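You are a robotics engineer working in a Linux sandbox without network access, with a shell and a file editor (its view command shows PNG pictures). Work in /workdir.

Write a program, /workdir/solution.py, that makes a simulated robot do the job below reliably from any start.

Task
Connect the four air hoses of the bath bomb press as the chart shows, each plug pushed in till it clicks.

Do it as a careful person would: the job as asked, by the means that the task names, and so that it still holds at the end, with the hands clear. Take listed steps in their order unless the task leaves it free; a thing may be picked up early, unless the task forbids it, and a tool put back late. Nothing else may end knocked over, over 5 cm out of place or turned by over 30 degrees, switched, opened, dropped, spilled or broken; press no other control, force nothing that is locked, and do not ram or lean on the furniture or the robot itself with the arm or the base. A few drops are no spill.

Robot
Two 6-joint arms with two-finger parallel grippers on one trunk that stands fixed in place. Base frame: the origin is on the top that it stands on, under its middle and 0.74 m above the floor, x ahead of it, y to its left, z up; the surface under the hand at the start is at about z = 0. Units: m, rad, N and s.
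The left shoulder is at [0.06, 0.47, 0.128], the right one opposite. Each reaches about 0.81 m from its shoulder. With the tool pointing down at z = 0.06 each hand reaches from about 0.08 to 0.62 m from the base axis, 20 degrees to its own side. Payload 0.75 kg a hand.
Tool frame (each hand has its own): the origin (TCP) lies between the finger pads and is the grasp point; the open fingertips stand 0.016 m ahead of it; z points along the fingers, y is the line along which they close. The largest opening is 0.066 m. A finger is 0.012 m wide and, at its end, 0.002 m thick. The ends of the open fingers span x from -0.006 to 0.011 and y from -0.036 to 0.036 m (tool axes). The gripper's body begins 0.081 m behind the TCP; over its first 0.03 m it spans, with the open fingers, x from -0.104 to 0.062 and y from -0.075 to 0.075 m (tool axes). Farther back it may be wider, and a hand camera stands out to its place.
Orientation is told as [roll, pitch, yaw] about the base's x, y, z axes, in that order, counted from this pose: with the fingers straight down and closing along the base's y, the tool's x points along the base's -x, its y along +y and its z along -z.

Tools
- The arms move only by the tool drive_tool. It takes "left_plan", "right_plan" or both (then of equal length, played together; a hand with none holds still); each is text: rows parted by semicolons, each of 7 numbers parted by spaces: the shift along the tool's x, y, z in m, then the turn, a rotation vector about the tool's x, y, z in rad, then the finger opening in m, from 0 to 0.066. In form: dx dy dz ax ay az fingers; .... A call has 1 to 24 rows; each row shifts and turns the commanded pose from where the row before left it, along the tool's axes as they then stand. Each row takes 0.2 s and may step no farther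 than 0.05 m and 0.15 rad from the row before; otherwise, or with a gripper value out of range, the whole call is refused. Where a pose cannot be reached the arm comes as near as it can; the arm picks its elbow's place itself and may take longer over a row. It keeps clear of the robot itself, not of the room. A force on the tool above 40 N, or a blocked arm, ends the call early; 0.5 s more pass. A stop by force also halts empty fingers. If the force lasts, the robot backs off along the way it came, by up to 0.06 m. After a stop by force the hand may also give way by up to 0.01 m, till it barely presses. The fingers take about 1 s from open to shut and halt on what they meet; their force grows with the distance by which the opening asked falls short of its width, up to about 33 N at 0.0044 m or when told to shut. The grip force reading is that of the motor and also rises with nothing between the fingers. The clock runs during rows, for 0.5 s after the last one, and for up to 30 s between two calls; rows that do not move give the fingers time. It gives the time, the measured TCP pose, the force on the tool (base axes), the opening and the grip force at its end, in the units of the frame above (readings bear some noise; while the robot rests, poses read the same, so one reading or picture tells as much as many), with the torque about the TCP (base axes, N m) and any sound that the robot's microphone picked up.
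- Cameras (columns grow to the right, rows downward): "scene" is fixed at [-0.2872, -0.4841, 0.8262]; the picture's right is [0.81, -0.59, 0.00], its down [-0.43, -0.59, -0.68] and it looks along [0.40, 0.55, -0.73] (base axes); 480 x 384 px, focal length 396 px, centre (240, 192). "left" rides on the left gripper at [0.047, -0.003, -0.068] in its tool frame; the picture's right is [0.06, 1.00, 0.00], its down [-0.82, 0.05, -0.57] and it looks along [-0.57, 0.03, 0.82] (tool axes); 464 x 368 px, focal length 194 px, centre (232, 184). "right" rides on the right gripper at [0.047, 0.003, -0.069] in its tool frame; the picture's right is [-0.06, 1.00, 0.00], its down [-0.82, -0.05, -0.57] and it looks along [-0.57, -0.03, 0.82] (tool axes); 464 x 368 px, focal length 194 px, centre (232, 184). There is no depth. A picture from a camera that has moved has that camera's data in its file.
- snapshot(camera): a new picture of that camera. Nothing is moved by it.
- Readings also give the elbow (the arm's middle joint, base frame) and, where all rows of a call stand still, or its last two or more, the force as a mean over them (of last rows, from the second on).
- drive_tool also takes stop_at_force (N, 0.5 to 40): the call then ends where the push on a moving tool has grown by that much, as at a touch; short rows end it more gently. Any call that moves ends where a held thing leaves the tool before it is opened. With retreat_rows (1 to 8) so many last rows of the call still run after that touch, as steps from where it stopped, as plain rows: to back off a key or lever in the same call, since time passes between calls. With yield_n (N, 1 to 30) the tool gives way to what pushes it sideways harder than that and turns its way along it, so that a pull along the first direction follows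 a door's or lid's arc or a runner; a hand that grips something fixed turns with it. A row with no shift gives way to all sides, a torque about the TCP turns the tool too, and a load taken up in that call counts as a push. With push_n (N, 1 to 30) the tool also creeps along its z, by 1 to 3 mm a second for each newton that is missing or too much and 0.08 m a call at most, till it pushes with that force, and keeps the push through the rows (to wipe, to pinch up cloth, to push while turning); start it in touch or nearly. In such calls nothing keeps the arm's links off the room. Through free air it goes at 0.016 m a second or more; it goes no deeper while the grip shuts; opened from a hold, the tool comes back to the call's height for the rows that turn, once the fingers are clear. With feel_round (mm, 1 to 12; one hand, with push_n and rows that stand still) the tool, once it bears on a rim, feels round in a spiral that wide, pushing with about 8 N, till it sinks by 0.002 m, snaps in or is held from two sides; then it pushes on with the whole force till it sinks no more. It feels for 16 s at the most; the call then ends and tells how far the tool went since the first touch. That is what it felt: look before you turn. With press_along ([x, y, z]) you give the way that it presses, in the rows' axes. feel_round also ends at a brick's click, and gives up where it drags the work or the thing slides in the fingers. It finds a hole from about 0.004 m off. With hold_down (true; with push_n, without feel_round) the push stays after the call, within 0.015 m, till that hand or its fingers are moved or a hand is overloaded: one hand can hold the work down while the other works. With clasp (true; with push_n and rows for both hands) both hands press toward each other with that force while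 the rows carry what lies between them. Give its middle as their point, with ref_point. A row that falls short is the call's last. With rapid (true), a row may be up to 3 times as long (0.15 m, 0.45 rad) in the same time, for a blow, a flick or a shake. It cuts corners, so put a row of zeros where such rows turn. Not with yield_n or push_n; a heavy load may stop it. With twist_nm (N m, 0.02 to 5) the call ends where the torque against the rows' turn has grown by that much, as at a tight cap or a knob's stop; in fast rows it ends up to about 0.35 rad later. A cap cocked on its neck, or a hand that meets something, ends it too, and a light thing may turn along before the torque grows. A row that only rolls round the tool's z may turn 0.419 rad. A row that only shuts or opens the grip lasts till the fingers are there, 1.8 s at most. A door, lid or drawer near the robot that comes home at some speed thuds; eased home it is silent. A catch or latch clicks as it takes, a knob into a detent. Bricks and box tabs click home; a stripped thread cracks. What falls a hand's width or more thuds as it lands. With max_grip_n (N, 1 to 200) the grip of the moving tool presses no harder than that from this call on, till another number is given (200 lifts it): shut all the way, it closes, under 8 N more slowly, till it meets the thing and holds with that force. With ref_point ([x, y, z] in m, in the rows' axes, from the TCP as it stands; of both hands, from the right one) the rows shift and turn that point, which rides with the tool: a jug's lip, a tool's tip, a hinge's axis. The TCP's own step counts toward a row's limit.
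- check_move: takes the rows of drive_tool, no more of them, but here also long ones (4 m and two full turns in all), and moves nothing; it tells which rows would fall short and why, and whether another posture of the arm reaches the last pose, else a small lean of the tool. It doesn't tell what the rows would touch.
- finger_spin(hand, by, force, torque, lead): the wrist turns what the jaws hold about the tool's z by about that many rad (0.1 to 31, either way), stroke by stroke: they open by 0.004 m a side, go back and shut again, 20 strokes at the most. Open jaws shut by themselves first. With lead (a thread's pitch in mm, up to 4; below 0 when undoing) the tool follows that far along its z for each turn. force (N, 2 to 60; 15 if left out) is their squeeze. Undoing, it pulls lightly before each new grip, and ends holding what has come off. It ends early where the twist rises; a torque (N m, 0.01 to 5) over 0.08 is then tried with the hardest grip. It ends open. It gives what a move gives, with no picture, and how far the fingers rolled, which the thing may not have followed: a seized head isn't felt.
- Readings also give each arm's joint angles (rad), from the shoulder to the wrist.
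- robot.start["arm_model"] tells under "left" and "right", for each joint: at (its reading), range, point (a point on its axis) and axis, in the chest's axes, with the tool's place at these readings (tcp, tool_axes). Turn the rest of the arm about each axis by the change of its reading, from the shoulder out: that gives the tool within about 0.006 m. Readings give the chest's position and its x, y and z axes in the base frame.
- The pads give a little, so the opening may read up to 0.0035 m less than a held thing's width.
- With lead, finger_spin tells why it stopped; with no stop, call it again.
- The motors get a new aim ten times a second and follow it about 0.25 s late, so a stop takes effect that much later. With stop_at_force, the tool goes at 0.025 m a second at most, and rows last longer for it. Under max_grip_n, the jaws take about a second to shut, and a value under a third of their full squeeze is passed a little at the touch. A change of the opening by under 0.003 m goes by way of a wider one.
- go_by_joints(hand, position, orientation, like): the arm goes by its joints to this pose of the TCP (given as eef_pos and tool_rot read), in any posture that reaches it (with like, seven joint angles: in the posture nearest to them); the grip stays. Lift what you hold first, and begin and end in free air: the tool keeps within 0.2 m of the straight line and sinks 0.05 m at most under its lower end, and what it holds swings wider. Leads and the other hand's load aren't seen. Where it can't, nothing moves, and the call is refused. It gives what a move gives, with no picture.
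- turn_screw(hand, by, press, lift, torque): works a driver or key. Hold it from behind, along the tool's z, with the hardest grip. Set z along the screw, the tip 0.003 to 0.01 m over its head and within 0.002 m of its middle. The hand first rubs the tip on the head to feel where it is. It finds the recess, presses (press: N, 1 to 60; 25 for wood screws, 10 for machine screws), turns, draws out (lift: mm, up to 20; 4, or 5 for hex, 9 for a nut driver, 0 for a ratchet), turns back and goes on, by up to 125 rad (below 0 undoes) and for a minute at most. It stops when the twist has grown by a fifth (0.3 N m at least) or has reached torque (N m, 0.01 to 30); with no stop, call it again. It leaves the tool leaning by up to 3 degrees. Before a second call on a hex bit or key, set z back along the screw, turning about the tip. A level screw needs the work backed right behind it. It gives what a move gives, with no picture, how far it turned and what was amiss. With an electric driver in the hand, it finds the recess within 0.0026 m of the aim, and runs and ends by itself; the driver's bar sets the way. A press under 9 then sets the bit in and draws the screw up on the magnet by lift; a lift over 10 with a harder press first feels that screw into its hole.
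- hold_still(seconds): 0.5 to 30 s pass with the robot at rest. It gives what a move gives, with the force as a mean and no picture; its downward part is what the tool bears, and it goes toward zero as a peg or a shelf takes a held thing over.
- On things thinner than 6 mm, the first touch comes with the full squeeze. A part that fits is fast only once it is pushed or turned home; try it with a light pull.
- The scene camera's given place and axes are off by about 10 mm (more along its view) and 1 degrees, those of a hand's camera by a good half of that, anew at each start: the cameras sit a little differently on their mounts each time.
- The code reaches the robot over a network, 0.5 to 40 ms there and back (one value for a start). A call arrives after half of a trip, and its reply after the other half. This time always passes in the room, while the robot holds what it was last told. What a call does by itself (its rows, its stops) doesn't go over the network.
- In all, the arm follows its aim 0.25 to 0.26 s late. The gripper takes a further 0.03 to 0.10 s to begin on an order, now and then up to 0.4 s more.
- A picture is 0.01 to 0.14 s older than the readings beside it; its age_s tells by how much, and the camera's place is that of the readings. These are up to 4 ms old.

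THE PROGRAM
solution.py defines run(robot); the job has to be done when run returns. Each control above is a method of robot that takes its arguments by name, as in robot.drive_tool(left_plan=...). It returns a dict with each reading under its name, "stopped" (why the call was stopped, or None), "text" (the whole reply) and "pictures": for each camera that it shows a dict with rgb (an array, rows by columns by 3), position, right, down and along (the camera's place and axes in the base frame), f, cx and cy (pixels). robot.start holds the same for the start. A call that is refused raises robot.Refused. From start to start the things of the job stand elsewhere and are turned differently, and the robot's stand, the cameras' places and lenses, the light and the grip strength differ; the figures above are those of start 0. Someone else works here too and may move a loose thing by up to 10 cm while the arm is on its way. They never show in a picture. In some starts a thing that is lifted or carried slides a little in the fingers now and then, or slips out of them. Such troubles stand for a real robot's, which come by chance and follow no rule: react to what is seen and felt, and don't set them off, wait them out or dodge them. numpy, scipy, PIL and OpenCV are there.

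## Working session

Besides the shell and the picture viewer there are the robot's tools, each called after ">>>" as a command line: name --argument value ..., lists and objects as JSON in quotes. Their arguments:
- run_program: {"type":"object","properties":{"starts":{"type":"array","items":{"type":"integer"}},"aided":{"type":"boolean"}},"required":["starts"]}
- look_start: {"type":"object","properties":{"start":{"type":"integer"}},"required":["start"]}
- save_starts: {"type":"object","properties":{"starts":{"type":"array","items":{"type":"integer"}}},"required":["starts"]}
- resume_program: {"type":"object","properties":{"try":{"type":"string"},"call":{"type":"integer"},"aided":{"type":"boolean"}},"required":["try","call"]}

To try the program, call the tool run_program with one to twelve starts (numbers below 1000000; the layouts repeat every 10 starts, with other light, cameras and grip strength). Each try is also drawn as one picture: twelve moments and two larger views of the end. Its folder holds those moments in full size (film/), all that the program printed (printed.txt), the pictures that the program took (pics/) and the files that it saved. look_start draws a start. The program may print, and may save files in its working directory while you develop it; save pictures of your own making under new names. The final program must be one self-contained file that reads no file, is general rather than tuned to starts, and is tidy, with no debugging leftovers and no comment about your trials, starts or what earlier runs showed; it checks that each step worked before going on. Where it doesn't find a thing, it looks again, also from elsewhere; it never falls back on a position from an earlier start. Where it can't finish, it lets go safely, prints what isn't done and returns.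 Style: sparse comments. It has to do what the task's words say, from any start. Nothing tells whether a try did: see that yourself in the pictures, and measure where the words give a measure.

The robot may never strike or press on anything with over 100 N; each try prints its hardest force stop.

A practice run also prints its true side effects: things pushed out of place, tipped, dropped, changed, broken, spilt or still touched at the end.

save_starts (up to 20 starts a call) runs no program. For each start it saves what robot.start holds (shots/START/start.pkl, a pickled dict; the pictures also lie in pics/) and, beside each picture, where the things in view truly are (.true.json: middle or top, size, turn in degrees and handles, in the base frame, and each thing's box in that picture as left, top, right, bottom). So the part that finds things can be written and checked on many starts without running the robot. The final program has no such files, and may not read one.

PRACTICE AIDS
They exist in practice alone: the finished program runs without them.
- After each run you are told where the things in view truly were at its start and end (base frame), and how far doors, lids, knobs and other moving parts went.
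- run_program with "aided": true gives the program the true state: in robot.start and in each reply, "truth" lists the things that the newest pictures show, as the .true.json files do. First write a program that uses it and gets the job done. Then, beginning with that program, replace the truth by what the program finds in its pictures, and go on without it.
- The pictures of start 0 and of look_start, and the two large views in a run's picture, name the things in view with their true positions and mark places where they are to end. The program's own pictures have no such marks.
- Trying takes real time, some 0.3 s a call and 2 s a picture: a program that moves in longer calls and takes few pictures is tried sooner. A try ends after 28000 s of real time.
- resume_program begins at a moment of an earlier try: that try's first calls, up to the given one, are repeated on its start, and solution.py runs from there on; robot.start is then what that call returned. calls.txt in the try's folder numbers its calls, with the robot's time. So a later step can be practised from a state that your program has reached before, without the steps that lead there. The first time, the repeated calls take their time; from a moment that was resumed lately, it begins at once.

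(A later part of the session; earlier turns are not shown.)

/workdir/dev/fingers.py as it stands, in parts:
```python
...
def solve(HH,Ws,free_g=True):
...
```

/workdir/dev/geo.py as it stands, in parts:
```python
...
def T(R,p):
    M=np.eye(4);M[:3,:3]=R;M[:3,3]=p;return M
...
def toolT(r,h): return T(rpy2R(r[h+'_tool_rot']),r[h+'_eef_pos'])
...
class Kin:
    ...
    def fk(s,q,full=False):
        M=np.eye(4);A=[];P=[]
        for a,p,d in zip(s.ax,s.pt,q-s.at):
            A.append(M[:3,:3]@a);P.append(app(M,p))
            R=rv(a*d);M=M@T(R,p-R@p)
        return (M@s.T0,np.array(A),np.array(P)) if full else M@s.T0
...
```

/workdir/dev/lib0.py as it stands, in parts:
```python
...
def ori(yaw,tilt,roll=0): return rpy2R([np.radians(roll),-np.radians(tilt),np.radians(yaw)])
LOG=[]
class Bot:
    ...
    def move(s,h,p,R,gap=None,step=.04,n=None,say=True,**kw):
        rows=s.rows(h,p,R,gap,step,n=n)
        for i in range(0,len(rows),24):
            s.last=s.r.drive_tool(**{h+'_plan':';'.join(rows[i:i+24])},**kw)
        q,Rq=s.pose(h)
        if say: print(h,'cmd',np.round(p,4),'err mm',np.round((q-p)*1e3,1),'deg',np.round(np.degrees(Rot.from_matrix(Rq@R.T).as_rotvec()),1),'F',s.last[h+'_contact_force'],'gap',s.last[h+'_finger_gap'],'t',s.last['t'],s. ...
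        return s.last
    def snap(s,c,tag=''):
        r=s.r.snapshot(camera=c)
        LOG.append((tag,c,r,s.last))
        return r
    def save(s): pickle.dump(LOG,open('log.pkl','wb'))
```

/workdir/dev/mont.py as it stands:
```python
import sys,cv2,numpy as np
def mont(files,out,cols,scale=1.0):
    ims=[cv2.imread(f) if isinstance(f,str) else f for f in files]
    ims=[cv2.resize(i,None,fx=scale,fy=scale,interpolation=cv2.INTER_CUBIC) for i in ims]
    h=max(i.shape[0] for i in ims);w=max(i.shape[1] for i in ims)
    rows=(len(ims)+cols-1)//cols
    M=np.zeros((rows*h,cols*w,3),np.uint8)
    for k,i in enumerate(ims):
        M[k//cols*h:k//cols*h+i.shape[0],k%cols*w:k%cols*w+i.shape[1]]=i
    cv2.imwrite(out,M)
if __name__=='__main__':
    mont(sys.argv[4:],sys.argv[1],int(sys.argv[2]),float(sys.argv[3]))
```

View /workdir/dev/a.png

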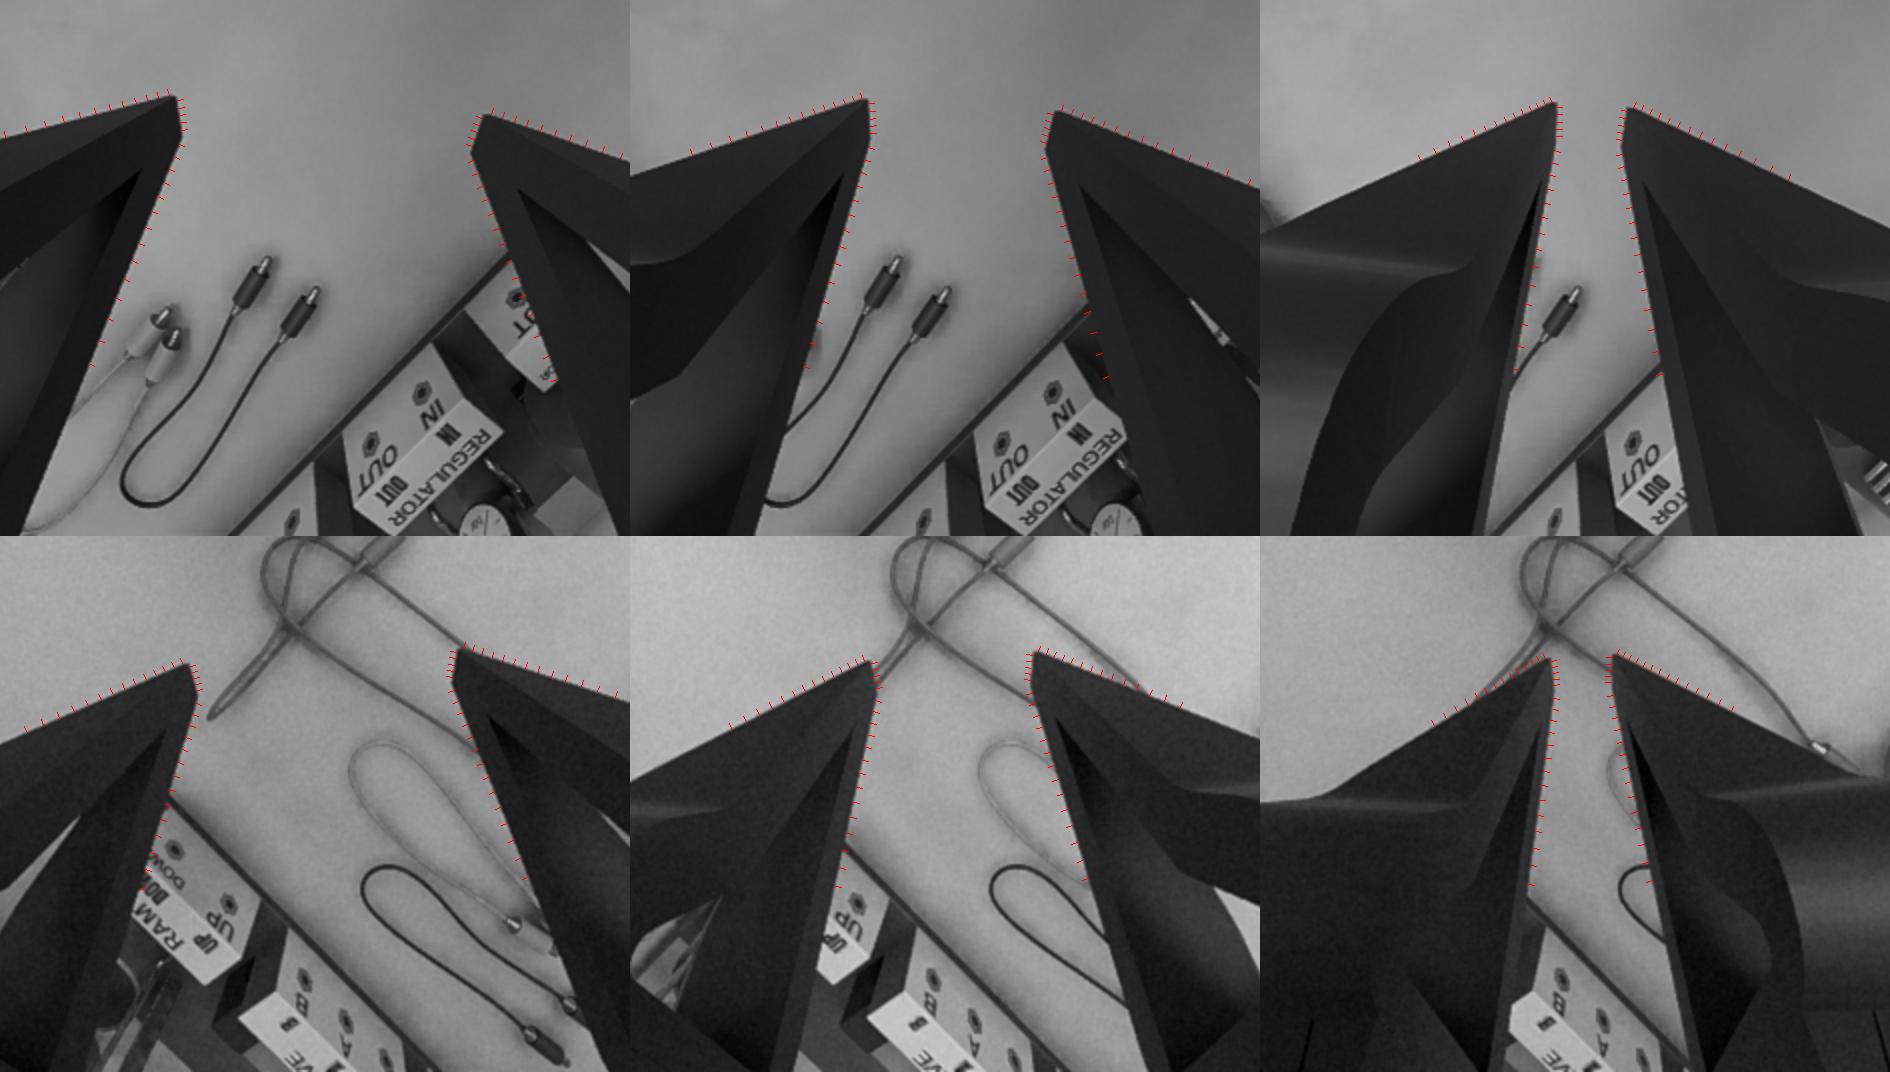

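```bash
cd /workdir; cat >> dev/geo.py <<'E'
def jac(K,q):
    M,A,P=K.fk(q,True);return M,np.vstack([np.cross(A,M[:3,3]-P).T,A.T])
def err6(A,B): return np.r_[A[:3,3]-B[:3,3],Rot.from_matrix(A[:3,:3]@B[:3,:3].T).as_rotvec()]
def ik(K,M,q):
    q=q.copy()
    for i in range(30):
        F,J=jac(K,q);e=err6(M,F)
        if abs(e).max()<1e-7:break
        q+=np.linalg.solve(J.T@J+1e-8*np.eye(6),J.T@e)
    return q
E
cat > dev/t.py <<'E'
import sys;sys.path.insert(0,'/workdir/dev')
from geo import *
np.set_printoptions(precision=2,suppress=True,linewidth=200)
st,D=pickle.load(open('/workdir/runs/006_start2/log.pkl','rb'))
for hh in('left','right'):
    K=Kin(st,hh);E=[];TA=[];Q=[];EE=[]
    for h,p,R,r in D:
        if h!=hh: continue
        q=np.array(r[h+'_joint angles'])[K.I];qm=ik(K,toolT(r,h),q);qc=ik(K,T(R,p),q)
        _,J=jac(K,qm);TA.append(J.T@np.r_[r[h+'_contact_force'],r[h+'_wrist_torque']]);E.append(qc-qm);Q.append(qm);EE.append(err6(toolT(r,h),T(R,p)))
    E,TA,Q,EE=map(np.array,(E,TA,Q,EE))
    for j in range(6):
        c=np.polyfit(E[:,j],TA[:,j],1);print(hh,j,'K',c,'res %.3f'%np.std(TA[:,j]-np.polyval(c,E[:,j])),'E mrad',np.percentile(E[:,j],[2,25,50,75,98])*1e3)
    if hh=='left':
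        for i in list(range(1,15))+list(range(15,90,2)): print(i,(Q[i]-Q[i-1])*1e3,E[i]*1e3,EE[i,:3]*1e3)
E
python3 dev/t.py
```

```text
left 0 K [-36.87  -0.05] res 0.393 E mrad [-9.65 -0.68  1.38  2.73  6.73]
left 1 K [-29.29   0.22] res 0.541 E mrad [-14.24  -8.01  -1.99   5.21  10.69]
left 2 K [-181.35   -0.83] res 0.794 E mrad [-20.42 -11.26  -3.2    1.21   5.29]
left 3 K [ 4.1  -0.04] res 0.291 E mrad [ 6.04 10.34 12.23 14.75 19.14]
left 4 K [99.52 -0.29] res 0.764 E mrad [-4.18 -0.78  1.41  3.85 13.76]
left 5 K [-12.38  -0.13] res 0.061 E mrad [-19.84 -15.08  -9.98  -7.35  -3.35]
1 [-108.33  -55.93  165.02   -5.7  -236.56 -234.98] [ -4.73 -11.94   5.42  11.62   0.39 -16.12] [ 0.62 -2.04 -1.73]
2 [240.66  36.01   7.64 -35.82  21.25 322.67] [  4.87   5.27 -19.46  15.17   8.98  -3.52] [ 3.4   4.58 -2.58]
3 [-168.27    5.35 -102.06   65.33  206.91   45.15] [-11.79  10.26 -21.46  16.45  13.53 -11.94] [-1.73  2.55 -1.53]
4 [  -9.5     6.32   26.76  -61.84 -164.52 -248.43] [ -9.13   9.41  -0.48  10.43   0.4  -17.52] [-1.27 -1.58  3.67]
5 [160.74  54.   -66.12 -63.   195.29 351.08] [  0.57  10.63 -20.13  16.16  10.9   -7.23] [ 2.39  3.48 -0.62]
6 [-137.93   71.16 -206.09  252.29  230.4  -144.38] [ -7.83   8.62 -15.03  18.22  11.93 -15.04] [ 0.58  1.49 -0.38]
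7 [  78.47    0.91  153.07 -399.81  -70.84   91.93] [ 7.3   2.81  6.29 -0.28  1.26 -2.92] [ 2.28 -1.23  2.11]
8 [-127.26 -185.56  146.63  132.46 -282.34 -335.34] [ -9.11  -8.02   1.25  20.5    0.01 -20.64] [ 0.57 -1.8  -0.65]
9 [ 86.8  -29.88  -5.8  200.24 -10.61 211.8 ] [ 5.42 -8.97 -5.85 15.84 -6.86  0.32] [ 4.17  3.8  -3.8 ]
10 [  68.39   58.55 -119.39 -204.53   80.96  -11.47] [  6.83   8.01 -15.59   5.15   7.1  -11.23] [ 2.73  3.8  -1.39]
11 [-143.74  -74.76  163.23   -2.94 -117.32 -306.65] [ -9.59  -9.02  -1.91  18.98   4.79 -29.66] [-0.17 -1.81 -1.97]
12 [   7.86  118.7  -250.88  129.72  221.44   -7.21] [  0.36  14.92 -30.26  19.68  17.39 -13.27] [ 2.22  5.46 -2.14]
13 [   7.22 -255.94  413.09  -45.98 -384.78  179.24] [  0.55  -6.72  -5.92  14.95   6.5  -14.55] [ 1.72  0.75 -2.77]
14 [  78.48  342.76 -430.75  138.73  568.5   238.35] [  1.44   8.52 -17.11  15.06  12.66  -5.77] [ 2.95  2.69 -1.02]
15 [   6.54  -59.99  209.36 -209.67 -395.96  -14.58] [ -0.83  -8.09   4.48   6.29  -3.39 -10.11] [ 0.9 -0.8 -1. ]
17 [-1.93 -0.73  0.93 -0.27 -0.99 -1.52] [ -7.64  -4.73  -0.99   9.     1.56 -15.9 ] [-1.2 -0.9 -1.2]
19 [-5.78 -1.96  2.13 -0.38 -1.44 -6.76] [ -8.72  -2.52  -3.02   8.16  -2.07 -14.58] [-1.6  0.3 -1. ]
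21 [-5.86  0.36 -1.27 -0.1  -0.84 -3.82] [ -6.87  -2.63  -2.48   7.88  -3.45 -14.4 ] [-1.   0.6 -0.9]
23 [-4.49 -0.82  1.46 -0.63 -2.44 -3.45] [ -9.5   -0.89  -4.3    8.32  -1.91 -17.98] [-1.9  0.5 -0.8]
25 [-4.81 -1.13  1.05 -0.42 -1.96 -4.16] [ -8.03   1.23  -5.84   8.    -3.45 -13.55] [-1.5  1.4 -0.5]
27 [-5.63  0.27  0.05 -0.6  -2.66 -4.63] [ -7.22   1.52  -6.95  10.04  -0.41 -16.1 ] [-1.1  1.2 -0.6]
29 [-0.31  0.04 -0.05 -0.02 -0.12 -0.27] [ 2.26  0.25 -4.91 10.54  2.88 -7.45] [ 2.   1.1 -0.5]
31 [ 5.61  0.19 -0.3  -0.63  2.64  5.36] [ 4.97 -0.7  -3.24 11.26  1.2  -5.05] [ 3.1  1.2 -0.3]
33 [3.74 0.27 0.46 0.11 0.96 3.62] [ 6.71 -1.92 -2.08 11.38  1.92 -3.54] [ 3.7  0.9 -0.4]
35 [ 7.03  0.31  1.09 -2.31  1.16  8.17] [ 3.36 -2.07 -1.78 13.5   0.91 -7.59] [ 3.   0.5 -0.2]
37 [ 3.44 -0.02  0.03 -0.13 -0.51  3.17] [ 6.66 -3.42 -0.04 14.15  3.98 -6.56] [ 4.1 -0.3 -0.2]
39 [ 7.08 -1.47  1.09  0.64  2.48  4.08] [ 3.88 -3.41 -0.46 14.17  3.92 -7.41] [ 3.2 -0.5 -0.3]
41 [-0.42  0.02  2.37  0.18  1.67  0.56] [ 3.92 -7.98  2.57 13.69  1.34 -7.79] [ 3.3 -0.8 -1. ]
43 [ 0.54 -5.18  5.04 -0.14 -0.63  0.51] [  2.16 -12.06   4.48  13.71   0.5  -10.36] [ 2.8 -1.3 -1.8]
45 [-0.29 -3.73  6.46  1.43 -2.76 -1.66] [  2.17 -10.8    2.63  11.6    1.29  -7.69] [ 2.4 -0.8 -2. ]
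47 [ 0.36 -4.62  2.6   0.91  2.73  0.77] [ 0.67 -9.07  1.94 11.12 -0.24 -8.37] [ 1.9 -0.5 -1.6]
49 [ 0.37 -2.57  4.02 -0.42 -1.09  1.18] [ -0.19 -10.81   5.21  10.8   -0.95  -8.34] [ 1.7 -1.5 -1.3]
51 [-0.59 -2.62  3.65 -0.62 -1.97 -1.56] [ -0.2  -11.33   4.53  11.41   0.78  -5.6 ] [ 1.7 -1.6 -1.6]
53 [-0.03 -0.29  0.36 -0.02 -0.07  0.02] [-0.78 -3.21 -4.69 11.7   1.48 -6.75] [ 1.3  1.  -1.4]
55 [-0.15  1.35 -2.88 -0.19 -1.4   2.02] [  0.2    4.26 -12.65  12.61   4.97  -9.25] [ 1.4  2.8 -1.1]
57 [ 0.57  3.81 -2.29 -0.43 -1.07  1.39] [  1.49   5.8  -11.37  11.95   3.64  -7.4 ] [ 1.8  2.7 -0.3]
59 [ 0.38  3.31 -5.72  0.81  2.24 -1.13] [  1.39   8.29 -12.01  13.42   0.75  -9.27] [2.1 3.3 0.5]
61 [ 0.35  3.6  -4.91  0.46  1.28 -0.49] [  1.95   7.68 -11.32  13.83   2.47  -9.81] [2.3 2.8 0.5]
63 [-0.08  1.82 -3.9   0.26  0.23 -0.2 ] [  3.24  10.89 -17.05  14.74   5.2  -10.19] [2.6 4.2 0.1]
65 [-0.18  0.89 -2.34  0.44  1.17 -1.02] [  3.35   8.63 -14.64  14.69   5.11  -9.98] [2.7 3.5 0. ]
67 [-1.67 -0.85 -3.2   4.09  5.17 -3.59] [  3.4    2.97 -12.95  14.9    4.99 -15.26] [ 2.8  3.2 -1.4]
69 [ 0.52  1.33 -4.05  2.38  8.71 -5.53] [  2.54  -3.63 -12.88  14.95   3.23 -15.14] [ 2.6  3.7 -3.5]
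71 [-0.17 -0.17 -3.35  0.91  2.55 -3.03] [  2.59  -7.94 -10.51  15.3    4.45 -15.1 ] [ 2.7  2.8 -4.3]
73 [ 0.48  0.73 -3.66  1.35  4.71 -1.51] [  1.81 -13.73 -11.06  15.46   3.39 -19.41] [ 2.5  3.3 -6.3]
75 [ 0.05 -1.98 -3.    1.4   4.35 -2.79] [  1.39 -14.82 -10.01  15.32   3.33 -19.61] [ 2.4  2.9 -6.4]
77 [-1.23 -2.95 -2.94  1.05  2.65 -4.16] [  1.64 -14.11  -8.47  15.06   3.52 -18.17] [ 2.5  2.3 -5.8]
79 [ 0.7   0.83 -1.05 -0.08 -0.5   0.58] [  0.94  -9.37  -1.97  12.54  -4.11 -13.74] [ 2.3  1.5 -2.6]
81 [ 0.95 -0.04 -0.35 -0.25 -1.37  2.62] [ 0.76 -4.37  3.37  9.27 -4.44 -8.84] [ 1.9 -0.3  0.2]
83 [ 0.    0.1   0.27 -0.58 -2.43  2.26] [ 0.92  1.28  4.09  9.47 -1.12 -6.14] [ 1.9 -1.4  2.2]
85 [-0.6   1.97  1.06 -1.16 -3.86  1.35] [ 1.1   5.97  4.89 10.   -2.   -5.76] [ 2.1 -1.7  4. ]
87 [-0.85 -0.38  5.2  -1.52 -4.53  2.08] [ 0.91  7.01  2.43 10.46 -0.9  -6.85] [ 2.  -1.2  3.7]
89 [ 0.24  0.97  2.73 -1.11 -3.09  2.38] [-0.07  7.52  3.77  9.84 -2.98 -6.7 ] [ 1.7 -1.4  4.2]
right 0 K [-47.54  -0.04] res 0.413 E mrad [-8.7  -3.37 -1.84  1.6   4.92]
right 1 K [-38.1    0.08] res 0.544 E mrad [-13.18 -10.17  -1.26   2.79   8.72]
right 2 K [-215.07   -0.01] res 0.648 E mrad [-10.03  -5.64   2.34   5.45  11.36]
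right 3 K [22.48 -0.22] res 0.249 E mrad [ 0.74  7.24  8.45 11.02 13.87]
right 4 K [54.86 -0.07] res 0.807 E mrad [-9.15 -4.82 -2.42 -0.22  5.7 ]
right 5 K [-9.9 -0.1] res 0.049 E mrad [-18.73 -14.41  -9.57  -6.08   1.28]
```

```bash
cd /workdir; mkdir -p src; cat > src/a_base.py <<'E'
"""Connects the four air hoses of the bath bomb press, guided by the hand cameras."""
import itertools

import cv2
import numpy as np
from scipy.ndimage import map_coordinates
from scipy.spatial.transform import Rotation

DEG = np.pi / 180
HANDS = ("left", "right")

# Press frame: origin on the table under the port faces, x into the faces, y to the left.
PORT_NAMES = ("compressor OUT", "regulator IN", "regulator OUT", "valve P", "valve A", "valve B",
              "ram UP", "ram DOWN")
PORTS = np.array([[0, y, 0.040] for y in (0.225, 0.135, 0.085, 0.005, -0.040, -0.085, -0.165, -0.220)])
BLOCKS = ((0.256, 0.194), (0.159, 0.061), (0.029, -0.109), (-0.141, -0.244))
BLOCK_FOOT, BLOCK_TOP = 0.010, 0.066
HOLE_R, NUT_R = 0.0038, 0.0080
CHART = {"black": (0, 1), "yellow": (2, 3), "red": (4, 7), "blue": (5, 6)}

# Plug frame: origin in the middle of the barrel, x toward the tip.
BARREL_R, BARREL_END = 0.0074, 0.014
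NIPPLE_R, TIP = 0.0035, 0.026
CONE_R, TAIL_R, TAIL = 0.0049, 0.0028, -0.024

# Outline of a shut finger as its hand's camera sees it, in the tool frame.
FINGER = np.array([[0.0138, 0.0177, -0.020], [0.0069, 0.0002, 0.0165],
                   [-0.0031, -0.0001, 0.0158], [-0.0199, 0.0046, -0.030]])
OPEN = 0.066


def unit(v):
    v = np.asarray(v, float)
    return v / np.maximum(np.linalg.norm(v, axis=-1, keepdims=True), 1e-12)


def turn(vector):
    return cv2.Rodrigues(np.asarray(vector, float))[0]


def turn_vector(rot):
    return Rotation.from_matrix(rot).as_rotvec()


def frame(rot=None, at=(0, 0, 0)):
    m = np.eye(4)
    if rot is not None:
        m[:3, :3] = rot
    m[:3, 3] = at
    return m


def nudge(six):
    return frame(turn(six[3:]), six[:3])


def inverse(m):
    return frame(m[:3, :3].T, -m[:3, :3].T @ m[:3, 3])


def place(m, points):
    return np.asarray(points, float) @ m[:3, :3].T + m[:3, 3]


def shifted(m, by):
    return frame(m[:3, :3], m[:3, 3] + by)


def difference(a, b):
    return np.r_[a[:3, 3] - b[:3, 3], turn_vector(a[:3, :3] @ b[:3, :3].T)]


def squared_up(rot):
    u, _, v = np.linalg.svd(rot)
    return u @ v


def tool_rot(roll, pitch, yaw):
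    return Rotation.from_euler("xyz", [roll, pitch, yaw]).as_matrix() * [-1, 1, -1]


def tool_pose(at, yaw, tilt):
    """Fingers down, then raised by tilt toward the heading yaw (degrees)."""
    return frame(tool_rot(0, -tilt * DEG, yaw * DEG), at)


def axis_frame(at, axis):
    x = unit(axis)
    y = unit(np.cross([1e-6, 0, 1], x))
    return frame(np.c_[x, y, np.cross(x, y)], at)


def robust_fit(residuals, x, spread, mean=0.0, steps=4, scale=1.0):
    """Gauss-Newton with Cauchy weights and a Gaussian prior on x."""
    x, spread = np.array(x, float), np.asarray(spread, float)
    for _ in range(steps):
        r = residuals(x)
        jac = np.array([residuals(x + d) - r for d in np.eye(len(x)) * 1e-6]).T / 1e-6
        w = 1 / (1 + (r / scale) ** 2)
        x -= np.linalg.solve(jac.T @ (jac * w[:, None]) + np.diag(spread ** -2),
                             jac.T @ (w * r) + (x - mean) / spread ** 2)
    return x


class Chain:
    """Kinematics of one arm."""
    JOINTS = [0, 1, 3, 4, 5, 6]

    def __init__(self, start, hand):
        model, chest = start["arm_model"][hand], np.array(start["chest position"])
        self.at = np.array(model["at"])[self.JOINTS]
        self.points = np.array(model["point"])[self.JOINTS] + chest
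        self.axes = unit(np.array(model["axis"])[self.JOINTS])
        self.limits = np.array(model["range"])[self.JOINTS]
        self.tool = frame(squared_up(np.array(model["tool_axes"]).T), model["tcp"] + chest)

    def links(self, q):
        rot, at, axes, points = np.eye(3), np.zeros(3), [], []
        for axis, point, angle in zip(self.axes, self.points, q - self.at):
            axes.append(rot @ axis)
            points.append(rot @ point + at)
            rot = rot @ turn(axis * angle)
            at = points[-1] - rot @ point
        return frame(rot, at) @ self.tool, np.array(axes), np.array(points)

    def pose(self, q):
        return self.links(q)[0]

    def jacobian(self, q):
        pose, axes, points = self.links(q)
        return pose, np.vstack([np.cross(axes, pose[:3, 3] - points).T, axes.T])

    def solve(self, goal, q):
        """Joint angles near q that reach the goal, or None."""
        q = np.array(q, float)
        for _ in range(40):
            pose, jac = self.jacobian(q)
            miss = difference(goal, pose)
            if np.abs(miss).max() < 1e-5:
                return q
            step = np.linalg.solve(jac.T @ jac + 1e-5 * np.eye(6), jac.T @ miss)
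            q += step * min(1, 0.4 / np.abs(step).max())
        return None
E
cat > src/b_see.py <<'E'


def sample(image, pixels):
    return map_coordinates(image, [pixels[..., 1], pixels[..., 0]], order=1, mode="nearest")


class Shot:
    """A hand camera's picture, white-balanced, with the arm's state."""

    def __init__(self, arm, picture, q, gap):
        self.arm, self.q, self.gap = arm, q, gap
        self.focal = picture["f"]
        self.centre = np.array([picture["cx"], picture["cy"]]) - 0.5
        rgb = picture["rgb"].astype(np.float32)
        flat = cv2.GaussianBlur(rgb, (0, 0), 2)[::4, ::4].reshape(-1, 3)
        bright = flat[flat.sum(1) > 0.6 * np.percentile(flat.sum(1), 95)]
        self.rgb = cv2.GaussianBlur(rgb / np.median(bright, axis=0), (0, 0), 0.7)
        self.grey = self.rgb.mean(2)
        self.size = np.array(self.grey.shape[::-1])
        self.hidden = np.zeros(self.grey.shape, np.uint8)

    def tool(self):
        return self.arm.chain.pose(self.q + self.arm.offsets)

    def camera(self):
        return self.tool() @ self.arm.mount

    def project(self, camera, points):
        p = (points - camera[:3, 3]) @ camera[:3, :3]
        return np.where(p[..., 2:] > 0.005, p[..., :2] / np.maximum(p[..., 2:], 0.005), 50) * self.focal + self.centre

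    def rays(self, camera, pixels):
        flat = (np.asarray(pixels, float) - self.centre) / self.focal
        return unit(np.concatenate([flat, np.ones_like(flat[..., :1])], -1) @ camera[:3, :3].T)

    def hide_fingers(self):
        bulge = [[0.030, 0.060, -0.035], [0.0175, 0.028, -0.022]]
        for side in (1, -1):
            outline = (np.vstack([bulge, FINGER]) + [0, self.gap / 2, 0]) * [1, side, 1]
            px = self.project(self.arm.mount, outline)
            top = px[-1] + 9 * (px[-1] - px[-2])
            edge = self.centre[0] + side * 2000
            polygon = np.vstack([[edge, px[0, 1]], px, top, [edge, top[1]]])
            cv2.fillPoly(self.hidden, [polygon.round().astype(np.int32)], 1)
        self.hidden = cv2.dilate(self.hidden, np.ones((3, 3), np.uint8))

    def shows(self, pixels, despite_fingers=False):
        inside = ((pixels > 1) & (pixels < self.size - 2)).all(-1)
        at = np.clip(pixels.round().astype(int), 0, self.size - 1)
        return inside & (despite_fingers | (self.hidden[at[..., 1], at[..., 0]] == 0))

    def normals(self, camera, points, along, outward):
        px = self.project(camera, points)
        tangent = unit(self.project(camera, points + 1e-4 * along) - px)
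        normal = tangent[:, ::-1] * [1, -1]
        side = ((self.project(camera, points + 1e-4 * outward) - px) * normal).sum(1)
        return px, normal * np.where(side < 0, -1, 1)[:, None]

    def find_edges(self, image, pixels, normals, reach, least, despite_fingers=False):
        """Steepest rise of the image along each normal: whether there is one, and where."""
        steps = np.arange(-reach - 1, reach + 1.01, 0.25)
        line = pixels[:, None] + normals[:, None] * steps[:, None]
        profile = sample(image, line)
        rise = profile[:, 8:] - profile[:, :-8]
        shown = self.shows(line, despite_fingers)
        rise = np.where(shown[:, 8:] & shown[:, :-8], rise, -9)
        best = (rise * (1 - 0.3 * (steps[4:-4] / reach) ** 2)).argmax(1)
        rows, near = np.arange(len(pixels)), np.clip(best[:, None] + np.arange(-3, 4), 0, rise.shape[1] - 1)
        peak, around = rise[rows, best], rise[rows[:, None], near]
        weight = np.maximum(around - 0.8 * peak[:, None], 0) + 1e-9
        offset = (weight * steps[near + 4]).sum(1) / weight.sum(1)
        found = (peak > least) & (around.min(1) > -9) & (np.abs(offset) < reach - 0.3)
        return found, pixels + normals * offset[:, None]


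def finger_samples(gap):
    points, along, outward = [], [], []
    for side, (k, count) in itertools.product((1, -1), enumerate((14, 5, 14))):
        a, b = (FINGER[k:k + 2] + [0, gap / 2, 0]) * [1, side, 1]
        for t in np.linspace(0.12, 0.88, count):
            points.append(a + t * (b - a))
            along.append(b - a)
            outward.append([1, 0, 0] if k == 0 else [0, -side, 0])
    return np.array(points), np.array(along), np.array(outward, float)


def fit_mount(shots, told):
    """The camera's true place on its hand, from the outline of the fingers; None if not seen."""
    shot = shots[0]
    grey = np.mean([np.minimum(s.grey, 0.8) for s in shots], axis=0)
    soft = cv2.GaussianBlur(grey, (0, 0), 1.5)
    points, along, outward = finger_samples(shot.gap)
    normals = shot.normals(told, points, along, outward)[1]
    side = np.arange(-0.014, 0.0141, 0.001)
    grid = np.array(list(itertools.product(side, side, np.arange(-0.018, 0.0181, 0.002))))
    px = shot.project(np.eye(4), place(inverse(told), points)[None] - grid[:, None])
    score = (sample(soft, px + 3 * normals) - sample(soft, px - 3 * normals)).mean(1)
    x = np.r_[grid[score.argmax()], 0, 0, 0]
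    for reach in (5, 3, 2):
        px, normals = shot.normals(told @ nudge(x), points, along, outward)
        found, seen = shot.find_edges(grey, px, normals, reach, 0.08, True)
        x = robust_fit(lambda v: ((shot.project(told @ nudge(v), points) - seen) * normals).sum(1)[found] / 0.4,
                       x, [0.005] * 3 + [0.007] * 3, scale=reach)
    return told @ nudge(x) if found.mean() > 0.6 else None


def press_samples():
    """Points on the press's edges, with the edge's way, its bright side and its port (or -1)."""
    rows = []
    for left, right in BLOCKS:
        for y in np.arange(right + 0.005, left - 0.004, 0.006):
            rows.append([0, y, BLOCK_FOOT, 0, 1, 0, 0, 0, 1, -1])
        for (y, side), z in itertools.product(((left, -1), (right, 1)), np.arange(0.015, 0.056, 0.008)):
            if abs(y) < 0.24:
                rows.append([0, y, z, 0, 0, 1, 0, side, 0, -1])
    for k, port in enumerate(PORTS):
        for angle in np.arange(6) * 60 * DEG:
            out, along = np.array([[0, np.cos(angle), np.sin(angle)], [0, -np.sin(angle), np.cos(angle)]])
            for slide in (-0.002, 0.002):
                rows.append([*(port + NUT_R * out + slide * along), *along, *out, k])
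    rows = np.array(rows)
    return rows[:, :3], rows[:, 3:6], rows[:, 6:9], rows[:, 9].astype(int)


EDGES, EDGE_WAY, EDGE_BRIGHT, EDGE_PORT = press_samples()


def press_edges(shot, camera, reach):
    """Finds the press's edges near where a camera at this place in the press frame expects them."""
    px, normals = shot.normals(camera, EDGES, EDGE_WAY, EDGE_BRIGHT)
    view = camera[:3, 3] - EDGES
    facing = (unit(view)[:, 0] < -0.4) & (np.linalg.norm(view, axis=1) < 0.36) & shot.shows(px)
    found, seen = shot.find_edges(shot.rgb[..., 2], px, normals, reach, 0.07)
    inner = shot.rgb[..., 0] - shot.rgb[..., 2]
    found &= facing & ((EDGE_PORT < 0) | (sample(inner, seen - 1.2 * normals) > 0.07))
    return np.flatnonzero(found), seen[found], normals[found], facing


def edge_misses(shot, camera, edges):
    index, seen, normals, _ = edges
    return ((shot.project(camera, EDGES[index]) - seen) * normals).sum(1)


def find_nuts(shot):
    """Pixels of the ports' brass nuts: small brass blobs, darker in the middle, on a bright ground."""
    red, green, blue = shot.rgb.transpose(2, 0, 1)
    brass = ((red - blue) / (3 * shot.grey + 0.2) > 0.075) & (green > 0.55 * red) & (shot.hidden == 0)
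    nuts = []
    for outline in cv2.findContours(brass.astype(np.uint8), cv2.RETR_EXTERNAL, cv2.CHAIN_APPROX_NONE)[0]:
        m = cv2.moments(outline)
        if m["m00"] < 20 or m["m00"] < 0.85 * cv2.contourArea(cv2.convexHull(outline)):
            continue
        middle = np.array([m["m10"], m["m01"]]) / m["m00"]
        spokes = outline[:, 0] - middle
        ring = sample(red, middle + 0.7 * spokes)
        if sample(red, middle[None])[0] < 0.8 * np.percentile(ring, 25) and \
                np.median(sample(blue, middle + 1.4 * spokes)) > 0.35:
            nuts.append(middle)
    return np.array(nuts).reshape(-1, 2)


def press_frame(x, y, yaw):
    return frame(turn([0, 0, yaw]), [x, y, 0])


def match_nuts(shot):
    """Tells which port each nut is: (port numbers, pixels, press x, y and yaw), or None."""
    nuts, camera = find_nuts(shot), shot.camera()
    rays = shot.rays(camera, nuts)
    nuts, rays = nuts[rays[:, 2] < -0.1], rays[rays[:, 2] < -0.1]
    spots = (camera[:3, 3] + rays * (PORTS[0, 2] - camera[2, 3]) / rays[:, 2:])[:, :2]
    spread = np.r_[0.1, 0.2, 0.2, [0.006] * 3, [0.05] * 3]
    tried, results = set(), []
    for (a, b), (i, j) in itertools.product(itertools.permutations(range(len(nuts)), 2),
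                                            itertools.combinations(range(len(PORTS)), 2)):
        way = (spots[a] - spots[b]) / (PORTS[i, 1] - PORTS[j, 1])
        if not 0.65 < np.linalg.norm(way) < 1.5 or unit(way)[1] < 0.6:
            continue
        gaps = np.linalg.norm(spots[a] + np.outer(PORTS[:, 1] - PORTS[i, 1], way) - spots[:, None], axis=2)
        pairs = tuple((n, gaps[n].argmin()) for n in range(len(nuts)) if gaps[n].min() < 0.016)
        if len({p for _, p in pairs}) < max(3, len(pairs)) or pairs in tried:
            continue
        tried.add(pairs)
        seen, ports = nuts[[n for n, _ in pairs]], [p for _, p in pairs]
        guess = np.r_[spots[a] - PORTS[i, 1] * unit(way), np.arctan2(-way[0], way[1]), np.zeros(6)]

        def local(v):
            return inverse(press_frame(*v[:3])) @ camera @ nudge(v[3:])

        def misses(v):
            return (shot.project(local(v), PORTS[ports]) - seen).ravel() / 0.6

        x = robust_fit(misses, guess, spread, np.r_[guess[:2], np.zeros(7)], steps=6, scale=30)
        cost = (misses(x) ** 2).sum() + ((x / spread)[2:] ** 2).sum()
        edges = press_edges(shot, local(x), 5)
        support = (EDGE_PORT[edges[0]] < 0).sum() / max((edges[3] & (EDGE_PORT < 0)).sum(), 1)
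        results.append((12 * len(ports) - cost + 20 * support, ports, seen, x[:3]))
    results.sort(key=lambda r: -r[0])
    rivals = [r for r in results[1:] if np.linalg.norm(r[3][:2] - results[0][3][:2]) > 0.03]
    if not results or results[0][0] < 30 or (rivals and rivals[0][0] > results[0][0] - 8):
        return None
    return results[0][1:]
E
cat > dev/load.py <<'E'
import glob,sys,pickle,os
sys.path.insert(0,'/workdir/dev')
from mont import mont
exec(compile(''.join(open(f).read() for f in sorted(glob.glob('/workdir/src/*.py'))),'/tmp/all.py','exec'))
open('/tmp/all.py','w').write(''.join(open(f).read() for f in sorted(glob.glob('/workdir/src/*.py'))))
np.set_printoptions(precision=4,suppress=True,linewidth=200)
E
cat dev/lib0.py > solution.py; cat >> solution.py <<'E'
def run(robot):
    b=Bot(robot)
    for h,sg in(('left',1),('right',-1)):
        p=b.cmd[h][0]; b.cmd[h]=(p,ori(0,0))
        b.move(h,[.2,p[1],p[2]+.01],ori(0,0),say=False)
        b.move(h,[.18,.33*sg,.25],ori(0,0),say=False)
    for h,sg in(('left',1),('right',-1)):
        V=[(.17,.2,.2,-15,35),(.19,.13,.13,-15,45),(.2,.02,.13,-20,35),(.2,.2,.09,0,35),(.2,.3,.1,-35,35),(.2,.1,.1,25,30),(.14,.12,.14,0,-10),(.14,.0,.14,0,-10),(.15,.15,.1,-80,20),(.17,.1,.1,80,20),(.12,.25,.15,120,10)]
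        for x,y,z,yaw,t in V:
            b.move(h,[x,y*sg,z],ori(yaw*sg,t),say=False); b.move(h,*b.cmd[h],say=False); b.snap(h)
        b.move(h,[.17,.25*sg,.2],ori(0,0),say=False)
        b.move(h,[.18,.35*sg,.25],ori(0,0),say=False)
    r=robot.check_move(left_plan='0.15 -0.3 0.2 0 0 0 0.02; 0.03 -0.05 0 0 0 0 0.02; 0 -0.6 0 0 0 0 0.02'); print(r)
    LOG.append(('start','',robot.start,robot.start))
    b.save()
E
```

```text
(no output)
```

>>> run_program --starts '[10,7,15]' --aided true

```text
start 10: the program ran to its end; ended at 77 s after 75 calls; force stops 0; side effects: none; picture: runs/007_start10/film.png
truly, at the start (base frame, m): black air hose middle [0.102, -0.077, 0.005]; yellow air hose middle [0.154, -0.113, 0.004]; yellow hose plug middle [0.196, -0.002, 0.007], turned -8.0 degrees; red air hose middle [0.119, -0.015, 0.004]; blue air hose middle [0.155, -0.278, 0.003]; blue hose plug middle [0.055, -0.313, 0.008], turned 102.0 degrees; blue hose plug middle [0.049, -0.272, 0.007], turned 98.0 degrees; bath bomb press middle [0.36, 0.017, 0.144], turned -88.0 degrees; kitchen roll middle [0.384, 0.44, 0.115], turned 110.0 degrees
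truly, at the end (base frame, m): black air hose middle [0.102, -0.077, 0.005]; yellow air hose middle [0.154, -0.113, 0.004]; yellow hose plug middle [0.196, -0.002, 0.007], turned -8.0 degrees; red air hose middle [0.119, -0.015, 0.004]; red hose plug middle [0.11, 0.134, 0.007], turned -2.0 degrees; red hose plug middle [0.15, 0.132, 0.007], turned -2.0 degrees; blue air hose middle [0.155, -0.278, 0.003]; blue hose plug middle [0.055, -0.313, 0.008], turned 102.0 degrees; blue hose plug middle [0.049, -0.272, 0.007], turned 98.0 degrees; kitchen roll middle [0.384, 0.44, 0.115], turned 110.0 degrees; bath bomb press middle [0.36, 0.017, 0.144], turned -88.0 degrees; box lid middle [0.394, 0.59, 0.057], turned -95.0 degrees; gift box middle [0.394, 0.59, 0.029], turned -95.0 degrees
{'stopped': None, 'text': "left hand would fall short: row 1, 2, 3 (row 1: the arm would meet the robot's body; short by 0.092 m and 0.0 rad; no clear posture reaches the last pose from here)", 'left hand would fall short': "row 1, 2, 3 (row 1: the arm would meet the robot's body; short by 0.092 m and 0.0 rad; no clear posture reaches the last pose from here)", 'truth': [{'name': 'black air hose', 'centre': [0.102, -0.077, 0.005], 'corners': [[0.079, 0.019, 0.007], [0.087, -0.156, 0.005], [0.122, -0.155, 0.008], [0.119, 0.019, 0.007]], 'top_z': 0.009}, {'name': 'yellow air hose', 'centre': [0.154, -0.113, 0.004], 'corners': [[0.122, -0.186, 0.004], [0.156, -0.193, 0.002], [0.193, -0.024, 0.007], [0.153, -0.018, 0.007]], 'top_z': 0.007}, {'name': 'red air hose', 'centre': [0.119, -0.015, 0.004], 'corners': [[0.094, -0.119, 0.01], [0.128, -0.124, 0.005], [0.149, 0.11, 0.007], [0.109, 0.111, 0.007]], 'top_z': 0.01}, {'name': 'red hose plug', 'centre': [0.11, 0.134, 0.007], 'size': [0.015, 0.015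, 0.05], 'yaw': -2.0, 'tilt': 90, 'foot_top_z': [-0.001, 0.016]}, {'name': 'red hose plug', 'centre': [0.15, 0.132, 0.007], 'size': [0.015, 0.015, 0.05], 'yaw': -2.0, 'tilt': 90, 'foot_top_z': [-0.001, 0.016]}, {'name': 'blue air hose', 'centre': [0.155, -0.278, 0.003], 'corners': [[0.072, -0.269, 0.007], [0.077, -0.309, 0.008], [0.222, -0.287, 0.002], [0.221, -0.255, 0.002]], 'top_z': 0.008}, {'name': 'blue hose plug', 'centre': [0.055, -0.313, 0.008], 'size': [0.015, 0.015, 0.05], 'yaw': 102.0, 'tilt': 90, 'foot_top_z': [-0.003, 0.018]}, {'name': 'blue hose plug', 'centre': [0.049, -0.272, 0.007], 'size': [0.015, 0.015, 0.05], 'yaw': 98.0, 'tilt': 90, 'foot_top_z': [-0.003, 0.018]}, {'name': 'kitchen roll', 'centre': [0.384, 0.44, 0.115], 'size': [0.112, 0.112, 0.23], 'yaw': 110.0, 'tilt': 0, 'foot_top_z': [0.0, 0.23]}, {'name': 'bath bomb press', 'centre': [0.36, 0.017, 0.144], 'size': [0.52, 0.175, 0.288], 'yaw': -88.0, 'tilt': 0, 'foot_top_z': [0.0, 0.288]}, {'name': 'box lid', 'centre': [0.394, 0.59, 0.057], 'size': [0.109, 0.109, 0.052], 'yaw': -95.0, 'tilt': 0, 'foot_top_z': [0.031, 0.083]}, {'name': 'gift box', 'centre': [0.394, 0.59, 0.029], 'size': [0.101, 0.101, 0.057], 'yaw': -95.0, 'tilt': 0, 'foot_top_z': [0.0, 0.057]}], 'pictures': {}}

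start 7: the program ran to its end; ended at 75 s after 75 calls; force stops 0; side effects: none; picture: runs/007_start7/film.png
truly, at the start (base frame, m): black air hose middle [0.141, 0.065, 0.003]; black hose plug middle [0.129, 0.185, 0.007], turned -3.0 degrees; black hose plug middle [0.169, 0.183, 0.007], turned -3.0 degrees; yellow air hose middle [0.275, -0.07, 0.003]; yellow hose plug middle [0.2, 0.021, 0.007], turned 31.0 degrees; yellow hose plug middle [0.235, 0.041, 0.007], turned 30.0 degrees; red air hose middle [0.078, -0.059, 0.003]; red hose plug middle [0.071, 0.089, 0.007], turned -2.0 degrees; red hose plug middle [0.11, 0.087, 0.007], turned -2.0 degrees; blue air hose middle [0.168, -0.274, 0.003]; blue hose plug middle [0.062, -0.273, 0.007], turned 81.0 degrees; blue hose plug middle [0.071, -0.231, 0.007], turned 79.0 degrees; kitchen roll middle [0.434, 0.49, 0.115], turned 110.0 degrees; bath bomb press middle [0.412, 0.104, 0.144], turned -87.0 degrees; box lid middle [0.444, 0.64, 0.057], turned -95.0 degrees; gift box middle [0.444, 0.64, 0.029], turned -95.0 degrees
truly, at the end (base frame, m): black air hose middle [0.141, 0.065, 0.003]; black hose plug middle [0.129, 0.185, 0.007], turned -3.0 degrees; black hose plug middle [0.169, 0.183, 0.007], turned -3.0 degrees; yellow air hose middle [0.275, -0.07, 0.003]; yellow hose plug middle [0.2, 0.021, 0.007], turned 31.0 degrees; yellow hose plug middle [0.235, 0.041, 0.007], turned 30.0 degrees; red air hose middle [0.078, -0.059, 0.003]; red hose plug middle [0.071, 0.089, 0.007], turned -2.0 degrees; red hose plug middle [0.11, 0.087, 0.007], turned -2.0 degrees; blue air hose middle [0.168, -0.274, 0.003]; blue hose plug middle [0.062, -0.273, 0.007], turned 81.0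 degrees; blue hose plug middle [0.071, -0.231, 0.007], turned 79.0 degrees; bath bomb press middle [0.412, 0.104, 0.144], turned -87.0 degrees; kitchen roll middle [0.434, 0.49, 0.115], turned 110.0 degrees
eet the robot's body; short by 0.093 m and 0.0 rad; no clear posture reaches the last pose from here)", 'left hand would fall short': "row 1, 2, 3 (row 1: the arm would meet the robot's body; short by 0.093 m and 0.0 rad; no clear posture reaches the last pose from here)", 'truth': [{'name': 'black air hose', 'centre': [0.141, 0.065, 0.003], 'corners': [[0.118, -0.012, 0.002], [0.149, -0.017, 0.002], [0.168, 0.16, 0.007], [0.128, 0.162, 0.007]], 'top_z': 0.007}, {'name': 'black hose plug', 'centre': [0.129, 0.185, 0.007], 'size': [0.015, 0.015, 0.05], 'yaw': -3.0, 'tilt': 90, 'foot_top_z': [-0.003, 0.018]}, {'name': 'black hose plug', 'centre': [0.169, 0.183, 0.007], 'size': [0.015, 0.015, 0.05], 'yaw': -3.0, 'tilt': 90, 'foot_top_z': [-0.003, 0.018]}, {'name': 'yellow air hose', 'centre': [0.275, -0.07, 0.003], 'corners': [[0.212, 0.002, 0.007], [0.297, -0.147, 0.003], [0.327, -0.135, 0.002], [0.246, 0.022, 0.007]], 'top_z': 0.007}, {'name': 'yellow hose plug', 'centre': [0.2, 0.021, 0.007], 'size': [0.015, 0.015, 0.05], 'yaw': 31.0, 'tilt': 90, 'foot_top_z': [-0.003, 0.018]}, {'name': 'yellow hose plug', 'centre': [0.235, 0.041, 0.007], 'size': [0.015, 0.015, 0.05], 'yaw': 30.0, 'tilt': 90, 'foot_top_z': [-0.003, 0.018]}, {'name': 'red air hose', 'centre': [0.078, -0.059, 0.003], 'corners': [[0.05, -0.164, 0.004], [0.085, -0.168, 0.002], [0.109, 0.065, 0.007], [0.07, 0.067, 0.007]], 'top_z': 0.008}, {'name': 'red hose plug', 'centre': [0.071, 0.089, 0.007], 'size': [0.015, 0.015, 0.05], 'yaw': -2.0, 'tilt': 90, 'foot_top_z': [-0.001, 0.016]}, {'name': 'red hose plug',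 'centre': [0.11, 0.087, 0.007], 'size': [0.015, 0.015, 0.05], 'yaw': -2.0, 'tilt': 90, 'foot_top_z': [-0.002, 0.017]}, {'name': 'blue air hose', 'centre': [0.168, -0.274, 0.003], 'corners': [[0.085, -0.276, 0.007], [0.228, -0.306, 0.002], [0.238, -0.276, 0.002], [0.093, -0.235, 0.007]], 'top_z': 0.007}, {'name': 'blue hose plug', 'centre': [0.062, -0.273, 0.007], 'size': [0.015, 0.015, 0.05], 'yaw': 81.0, 'tilt': 90, 'foot_top_z': [-0.003, 0.018]}, {'name': 'blue hose plug', 'centre': [0.071, -0.231, 0.007], 'size': [0.015, 0.015, 0.05], 'yaw': 79.0, 'tilt': 90, 'foot_top_z': [-0.003, 0.018]}, {'name': 'bath bomb press', 'centre': [0.412, 0.104, 0.144], 'size': [0.52, 0.175, 0.288], 'yaw': -87.0, 'tilt': 0, 'foot_top_z': [0.0, 0.288]}, {'name': 'kitchen roll', 'centre': [0.434, 0.49, 0.115], 'size': [0.112, 0.112, 0.23], 'yaw': 110.0, 'tilt': 0, 'foot_top_z': [0.0, 0.23]}], 'pictures': {}}

start 15: the program ran to its end; ended at 75 s after 75 calls; force stops 0; side effects: none; picture: runs/007_start15/film.png
truly, at the start (base frame, m): black air hose middle [0.11, 0.0, 0.003]; black hose plug middle [0.151, 0.114, 0.007], turned -29.0 degrees; black hose plug middle [0.186, 0.094, 0.007], turned -29.0 degrees; yellow air hose middle [0.242, -0.235, 0.004]; yellow hose plug middle [0.207, -0.122, 0.007], turned 9.0 degrees; yellow hose plug middle [0.247, -0.116, 0.007], turned 9.0 degrees; red air hose middle [0.061, -0.227, 0.003]; red hose plug middle [0.059, -0.079, 0.011], turned 1.0 degrees; red hose plug middle [0.102, -0.082, 0.008], turned -7.0 degrees; blue air hose middle [0.189, -0.301, 0.004]; blue hose plug middle [0.094, -0.349, 0.007], turned 108.0 degrees; blue hose plug middle [0.088, -0.318, 0.007], turned 115.0 degrees; bath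 bomb press middle [0.387, -0.033, 0.144], turned -89.0 degrees; kitchen roll middle [0.434, 0.39, 0.115], turned 110.0 degrees
truly, at the end (base frame, m): black air hose middle [0.11, 0.0, 0.003]; black hose plug middle [0.151, 0.114, 0.007], turned -29.0 degrees; black hose plug middle [0.186, 0.094, 0.007], turned -29.0 degrees; yellow air hose middle [0.242, -0.235, 0.004]; yellow hose plug middle [0.207, -0.122, 0.007], turned 9.0 degrees; yellow hose plug middle [0.247, -0.116, 0.007], turned 9.0 degrees; red air hose middle [0.061, -0.227, 0.003]; red hose plug middle [0.059, -0.079, 0.011], turned 1.0 degrees; red hose plug middle [0.102, -0.082, 0.008], turned -7.0 degrees; blue air hose middle [0.189, -0.301, 0.004]; blue hose plug middle [0.094, -0.349, 0.007], turned 108.0 degrees; blue hose plug middle [0.088, -0.318, 0.007], turned 115.0 degrees; kitchen roll middle [0.434, 0.39, 0.115], turned 110.0 degrees; bath bomb press middle [0.387, -0.033, 0.144], turned -89.0 degrees; box lid middle [0.444, 0.54, 0.057], turned -95.0 degrees; gift box middle [0.444, 0.54, 0.029], turned -95.0 degrees
: [{'name': 'black air hose', 'centre': [0.11, 0.0, 0.003], 'corners': [[0.057, -0.066, 0.002], [0.081, -0.079, 0.003], [0.175, 0.074, 0.007], [0.14, 0.094, 0.007]], 'top_z': 0.007}, {'name': 'black hose plug', 'centre': [0.151, 0.114, 0.007], 'size': [0.015, 0.015, 0.05], 'yaw': -29.0, 'tilt': 90, 'foot_top_z': [-0.001, 0.016]}, {'name': 'black hose plug', 'centre': [0.186, 0.094, 0.007], 'size': [0.015, 0.015, 0.05], 'yaw': -29.0, 'tilt': 90, 'foot_top_z': [-0.001, 0.016]}, {'name': 'yellow air hose', 'centre': [0.242, -0.235, 0.004], 'corners': [[0.21, -0.144, 0.007], [0.24, -0.317, 0.009], [0.27, -0.31, 0.003], [0.25, -0.138, 0.007]], 'top_z': 0.01}, {'name':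 'yellow hose plug', 'centre': [0.207, -0.122, 0.007], 'size': [0.015, 0.015, 0.05], 'yaw': 9.0, 'tilt': 90, 'foot_top_z': [-0.001, 0.016]}, {'name': 'yellow hose plug', 'centre': [0.247, -0.116, 0.007], 'size': [0.015, 0.015, 0.05], 'yaw': 9.0, 'tilt': 90, 'foot_top_z': [-0.001, 0.016]}, {'name': 'red air hose', 'centre': [0.061, -0.227, 0.003], 'corners': [[0.03, -0.332, 0.003], [0.063, -0.338, 0.002], [0.099, -0.104, 0.007], [0.057, -0.101, 0.008]], 'top_z': 0.008}, {'name': 'red hose plug', 'centre': [0.059, -0.079, 0.011], 'size': [0.015, 0.015, 0.05], 'yaw': 1.0, 'tilt': 96, 'foot_top_z': [-0.003, 0.024]}, {'name': 'red hose plug', 'centre': [0.102, -0.082, 0.008], 'size': [0.015, 0.015, 0.05], 'yaw': -7.0, 'tilt': 90, 'foot_top_z': [-0.002, 0.017]}, {'name': 'blue air hose', 'centre': [0.189, -0.301, 0.004], 'corners': [[0.109, -0.309, 0.007], [0.115, -0.342, 0.007], [0.254, -0.3, 0.003], [0.246, -0.265, 0.004]], 'top_z': 0.007}, {'name': 'blue hose plug', 'centre': [0.094, -0.349, 0.007], 'size': [0.015, 0.015, 0.05], 'yaw': 108.0, 'tilt': 90, 'foot_top_z': [-0.001, 0.016]}, {'name': 'blue hose plug', 'centre': [0.088, -0.318, 0.007], 'size': [0.015, 0.015, 0.05], 'yaw': 115.0, 'tilt': 90, 'foot_top_z': [-0.003, 0.017]}, {'name': 'kitchen roll', 'centre': [0.434, 0.39, 0.115], 'size': [0.112, 0.112, 0.23], 'yaw': 110.0, 'tilt': 0, 'foot_top_z': [0.0, 0.23]}, {'name': 'bath bomb press', 'centre': [0.387, -0.033, 0.144], 'size': [0.52, 0.175, 0.288], 'yaw': -89.0, 'tilt': 0, 'foot_top_z': [0.0, 0.288]}, {'name': 'box lid', 'centre': [0.444, 0.54, 0.057], 'size': [0.109, 0.109, 0.052], 'yaw': -95.0, 'tilt': 0, 'foot_top_z': [0.031, 0.083]}, {'name': 'gift box', 'centre': [0.444, 0.54, 0.029], 'size': [0.101, 0.101, 0.057], 'yaw': -95.0, 'tilt': 0, 'foot_top_z': [0.0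, 0.057]}], 'pictures': {}}
```

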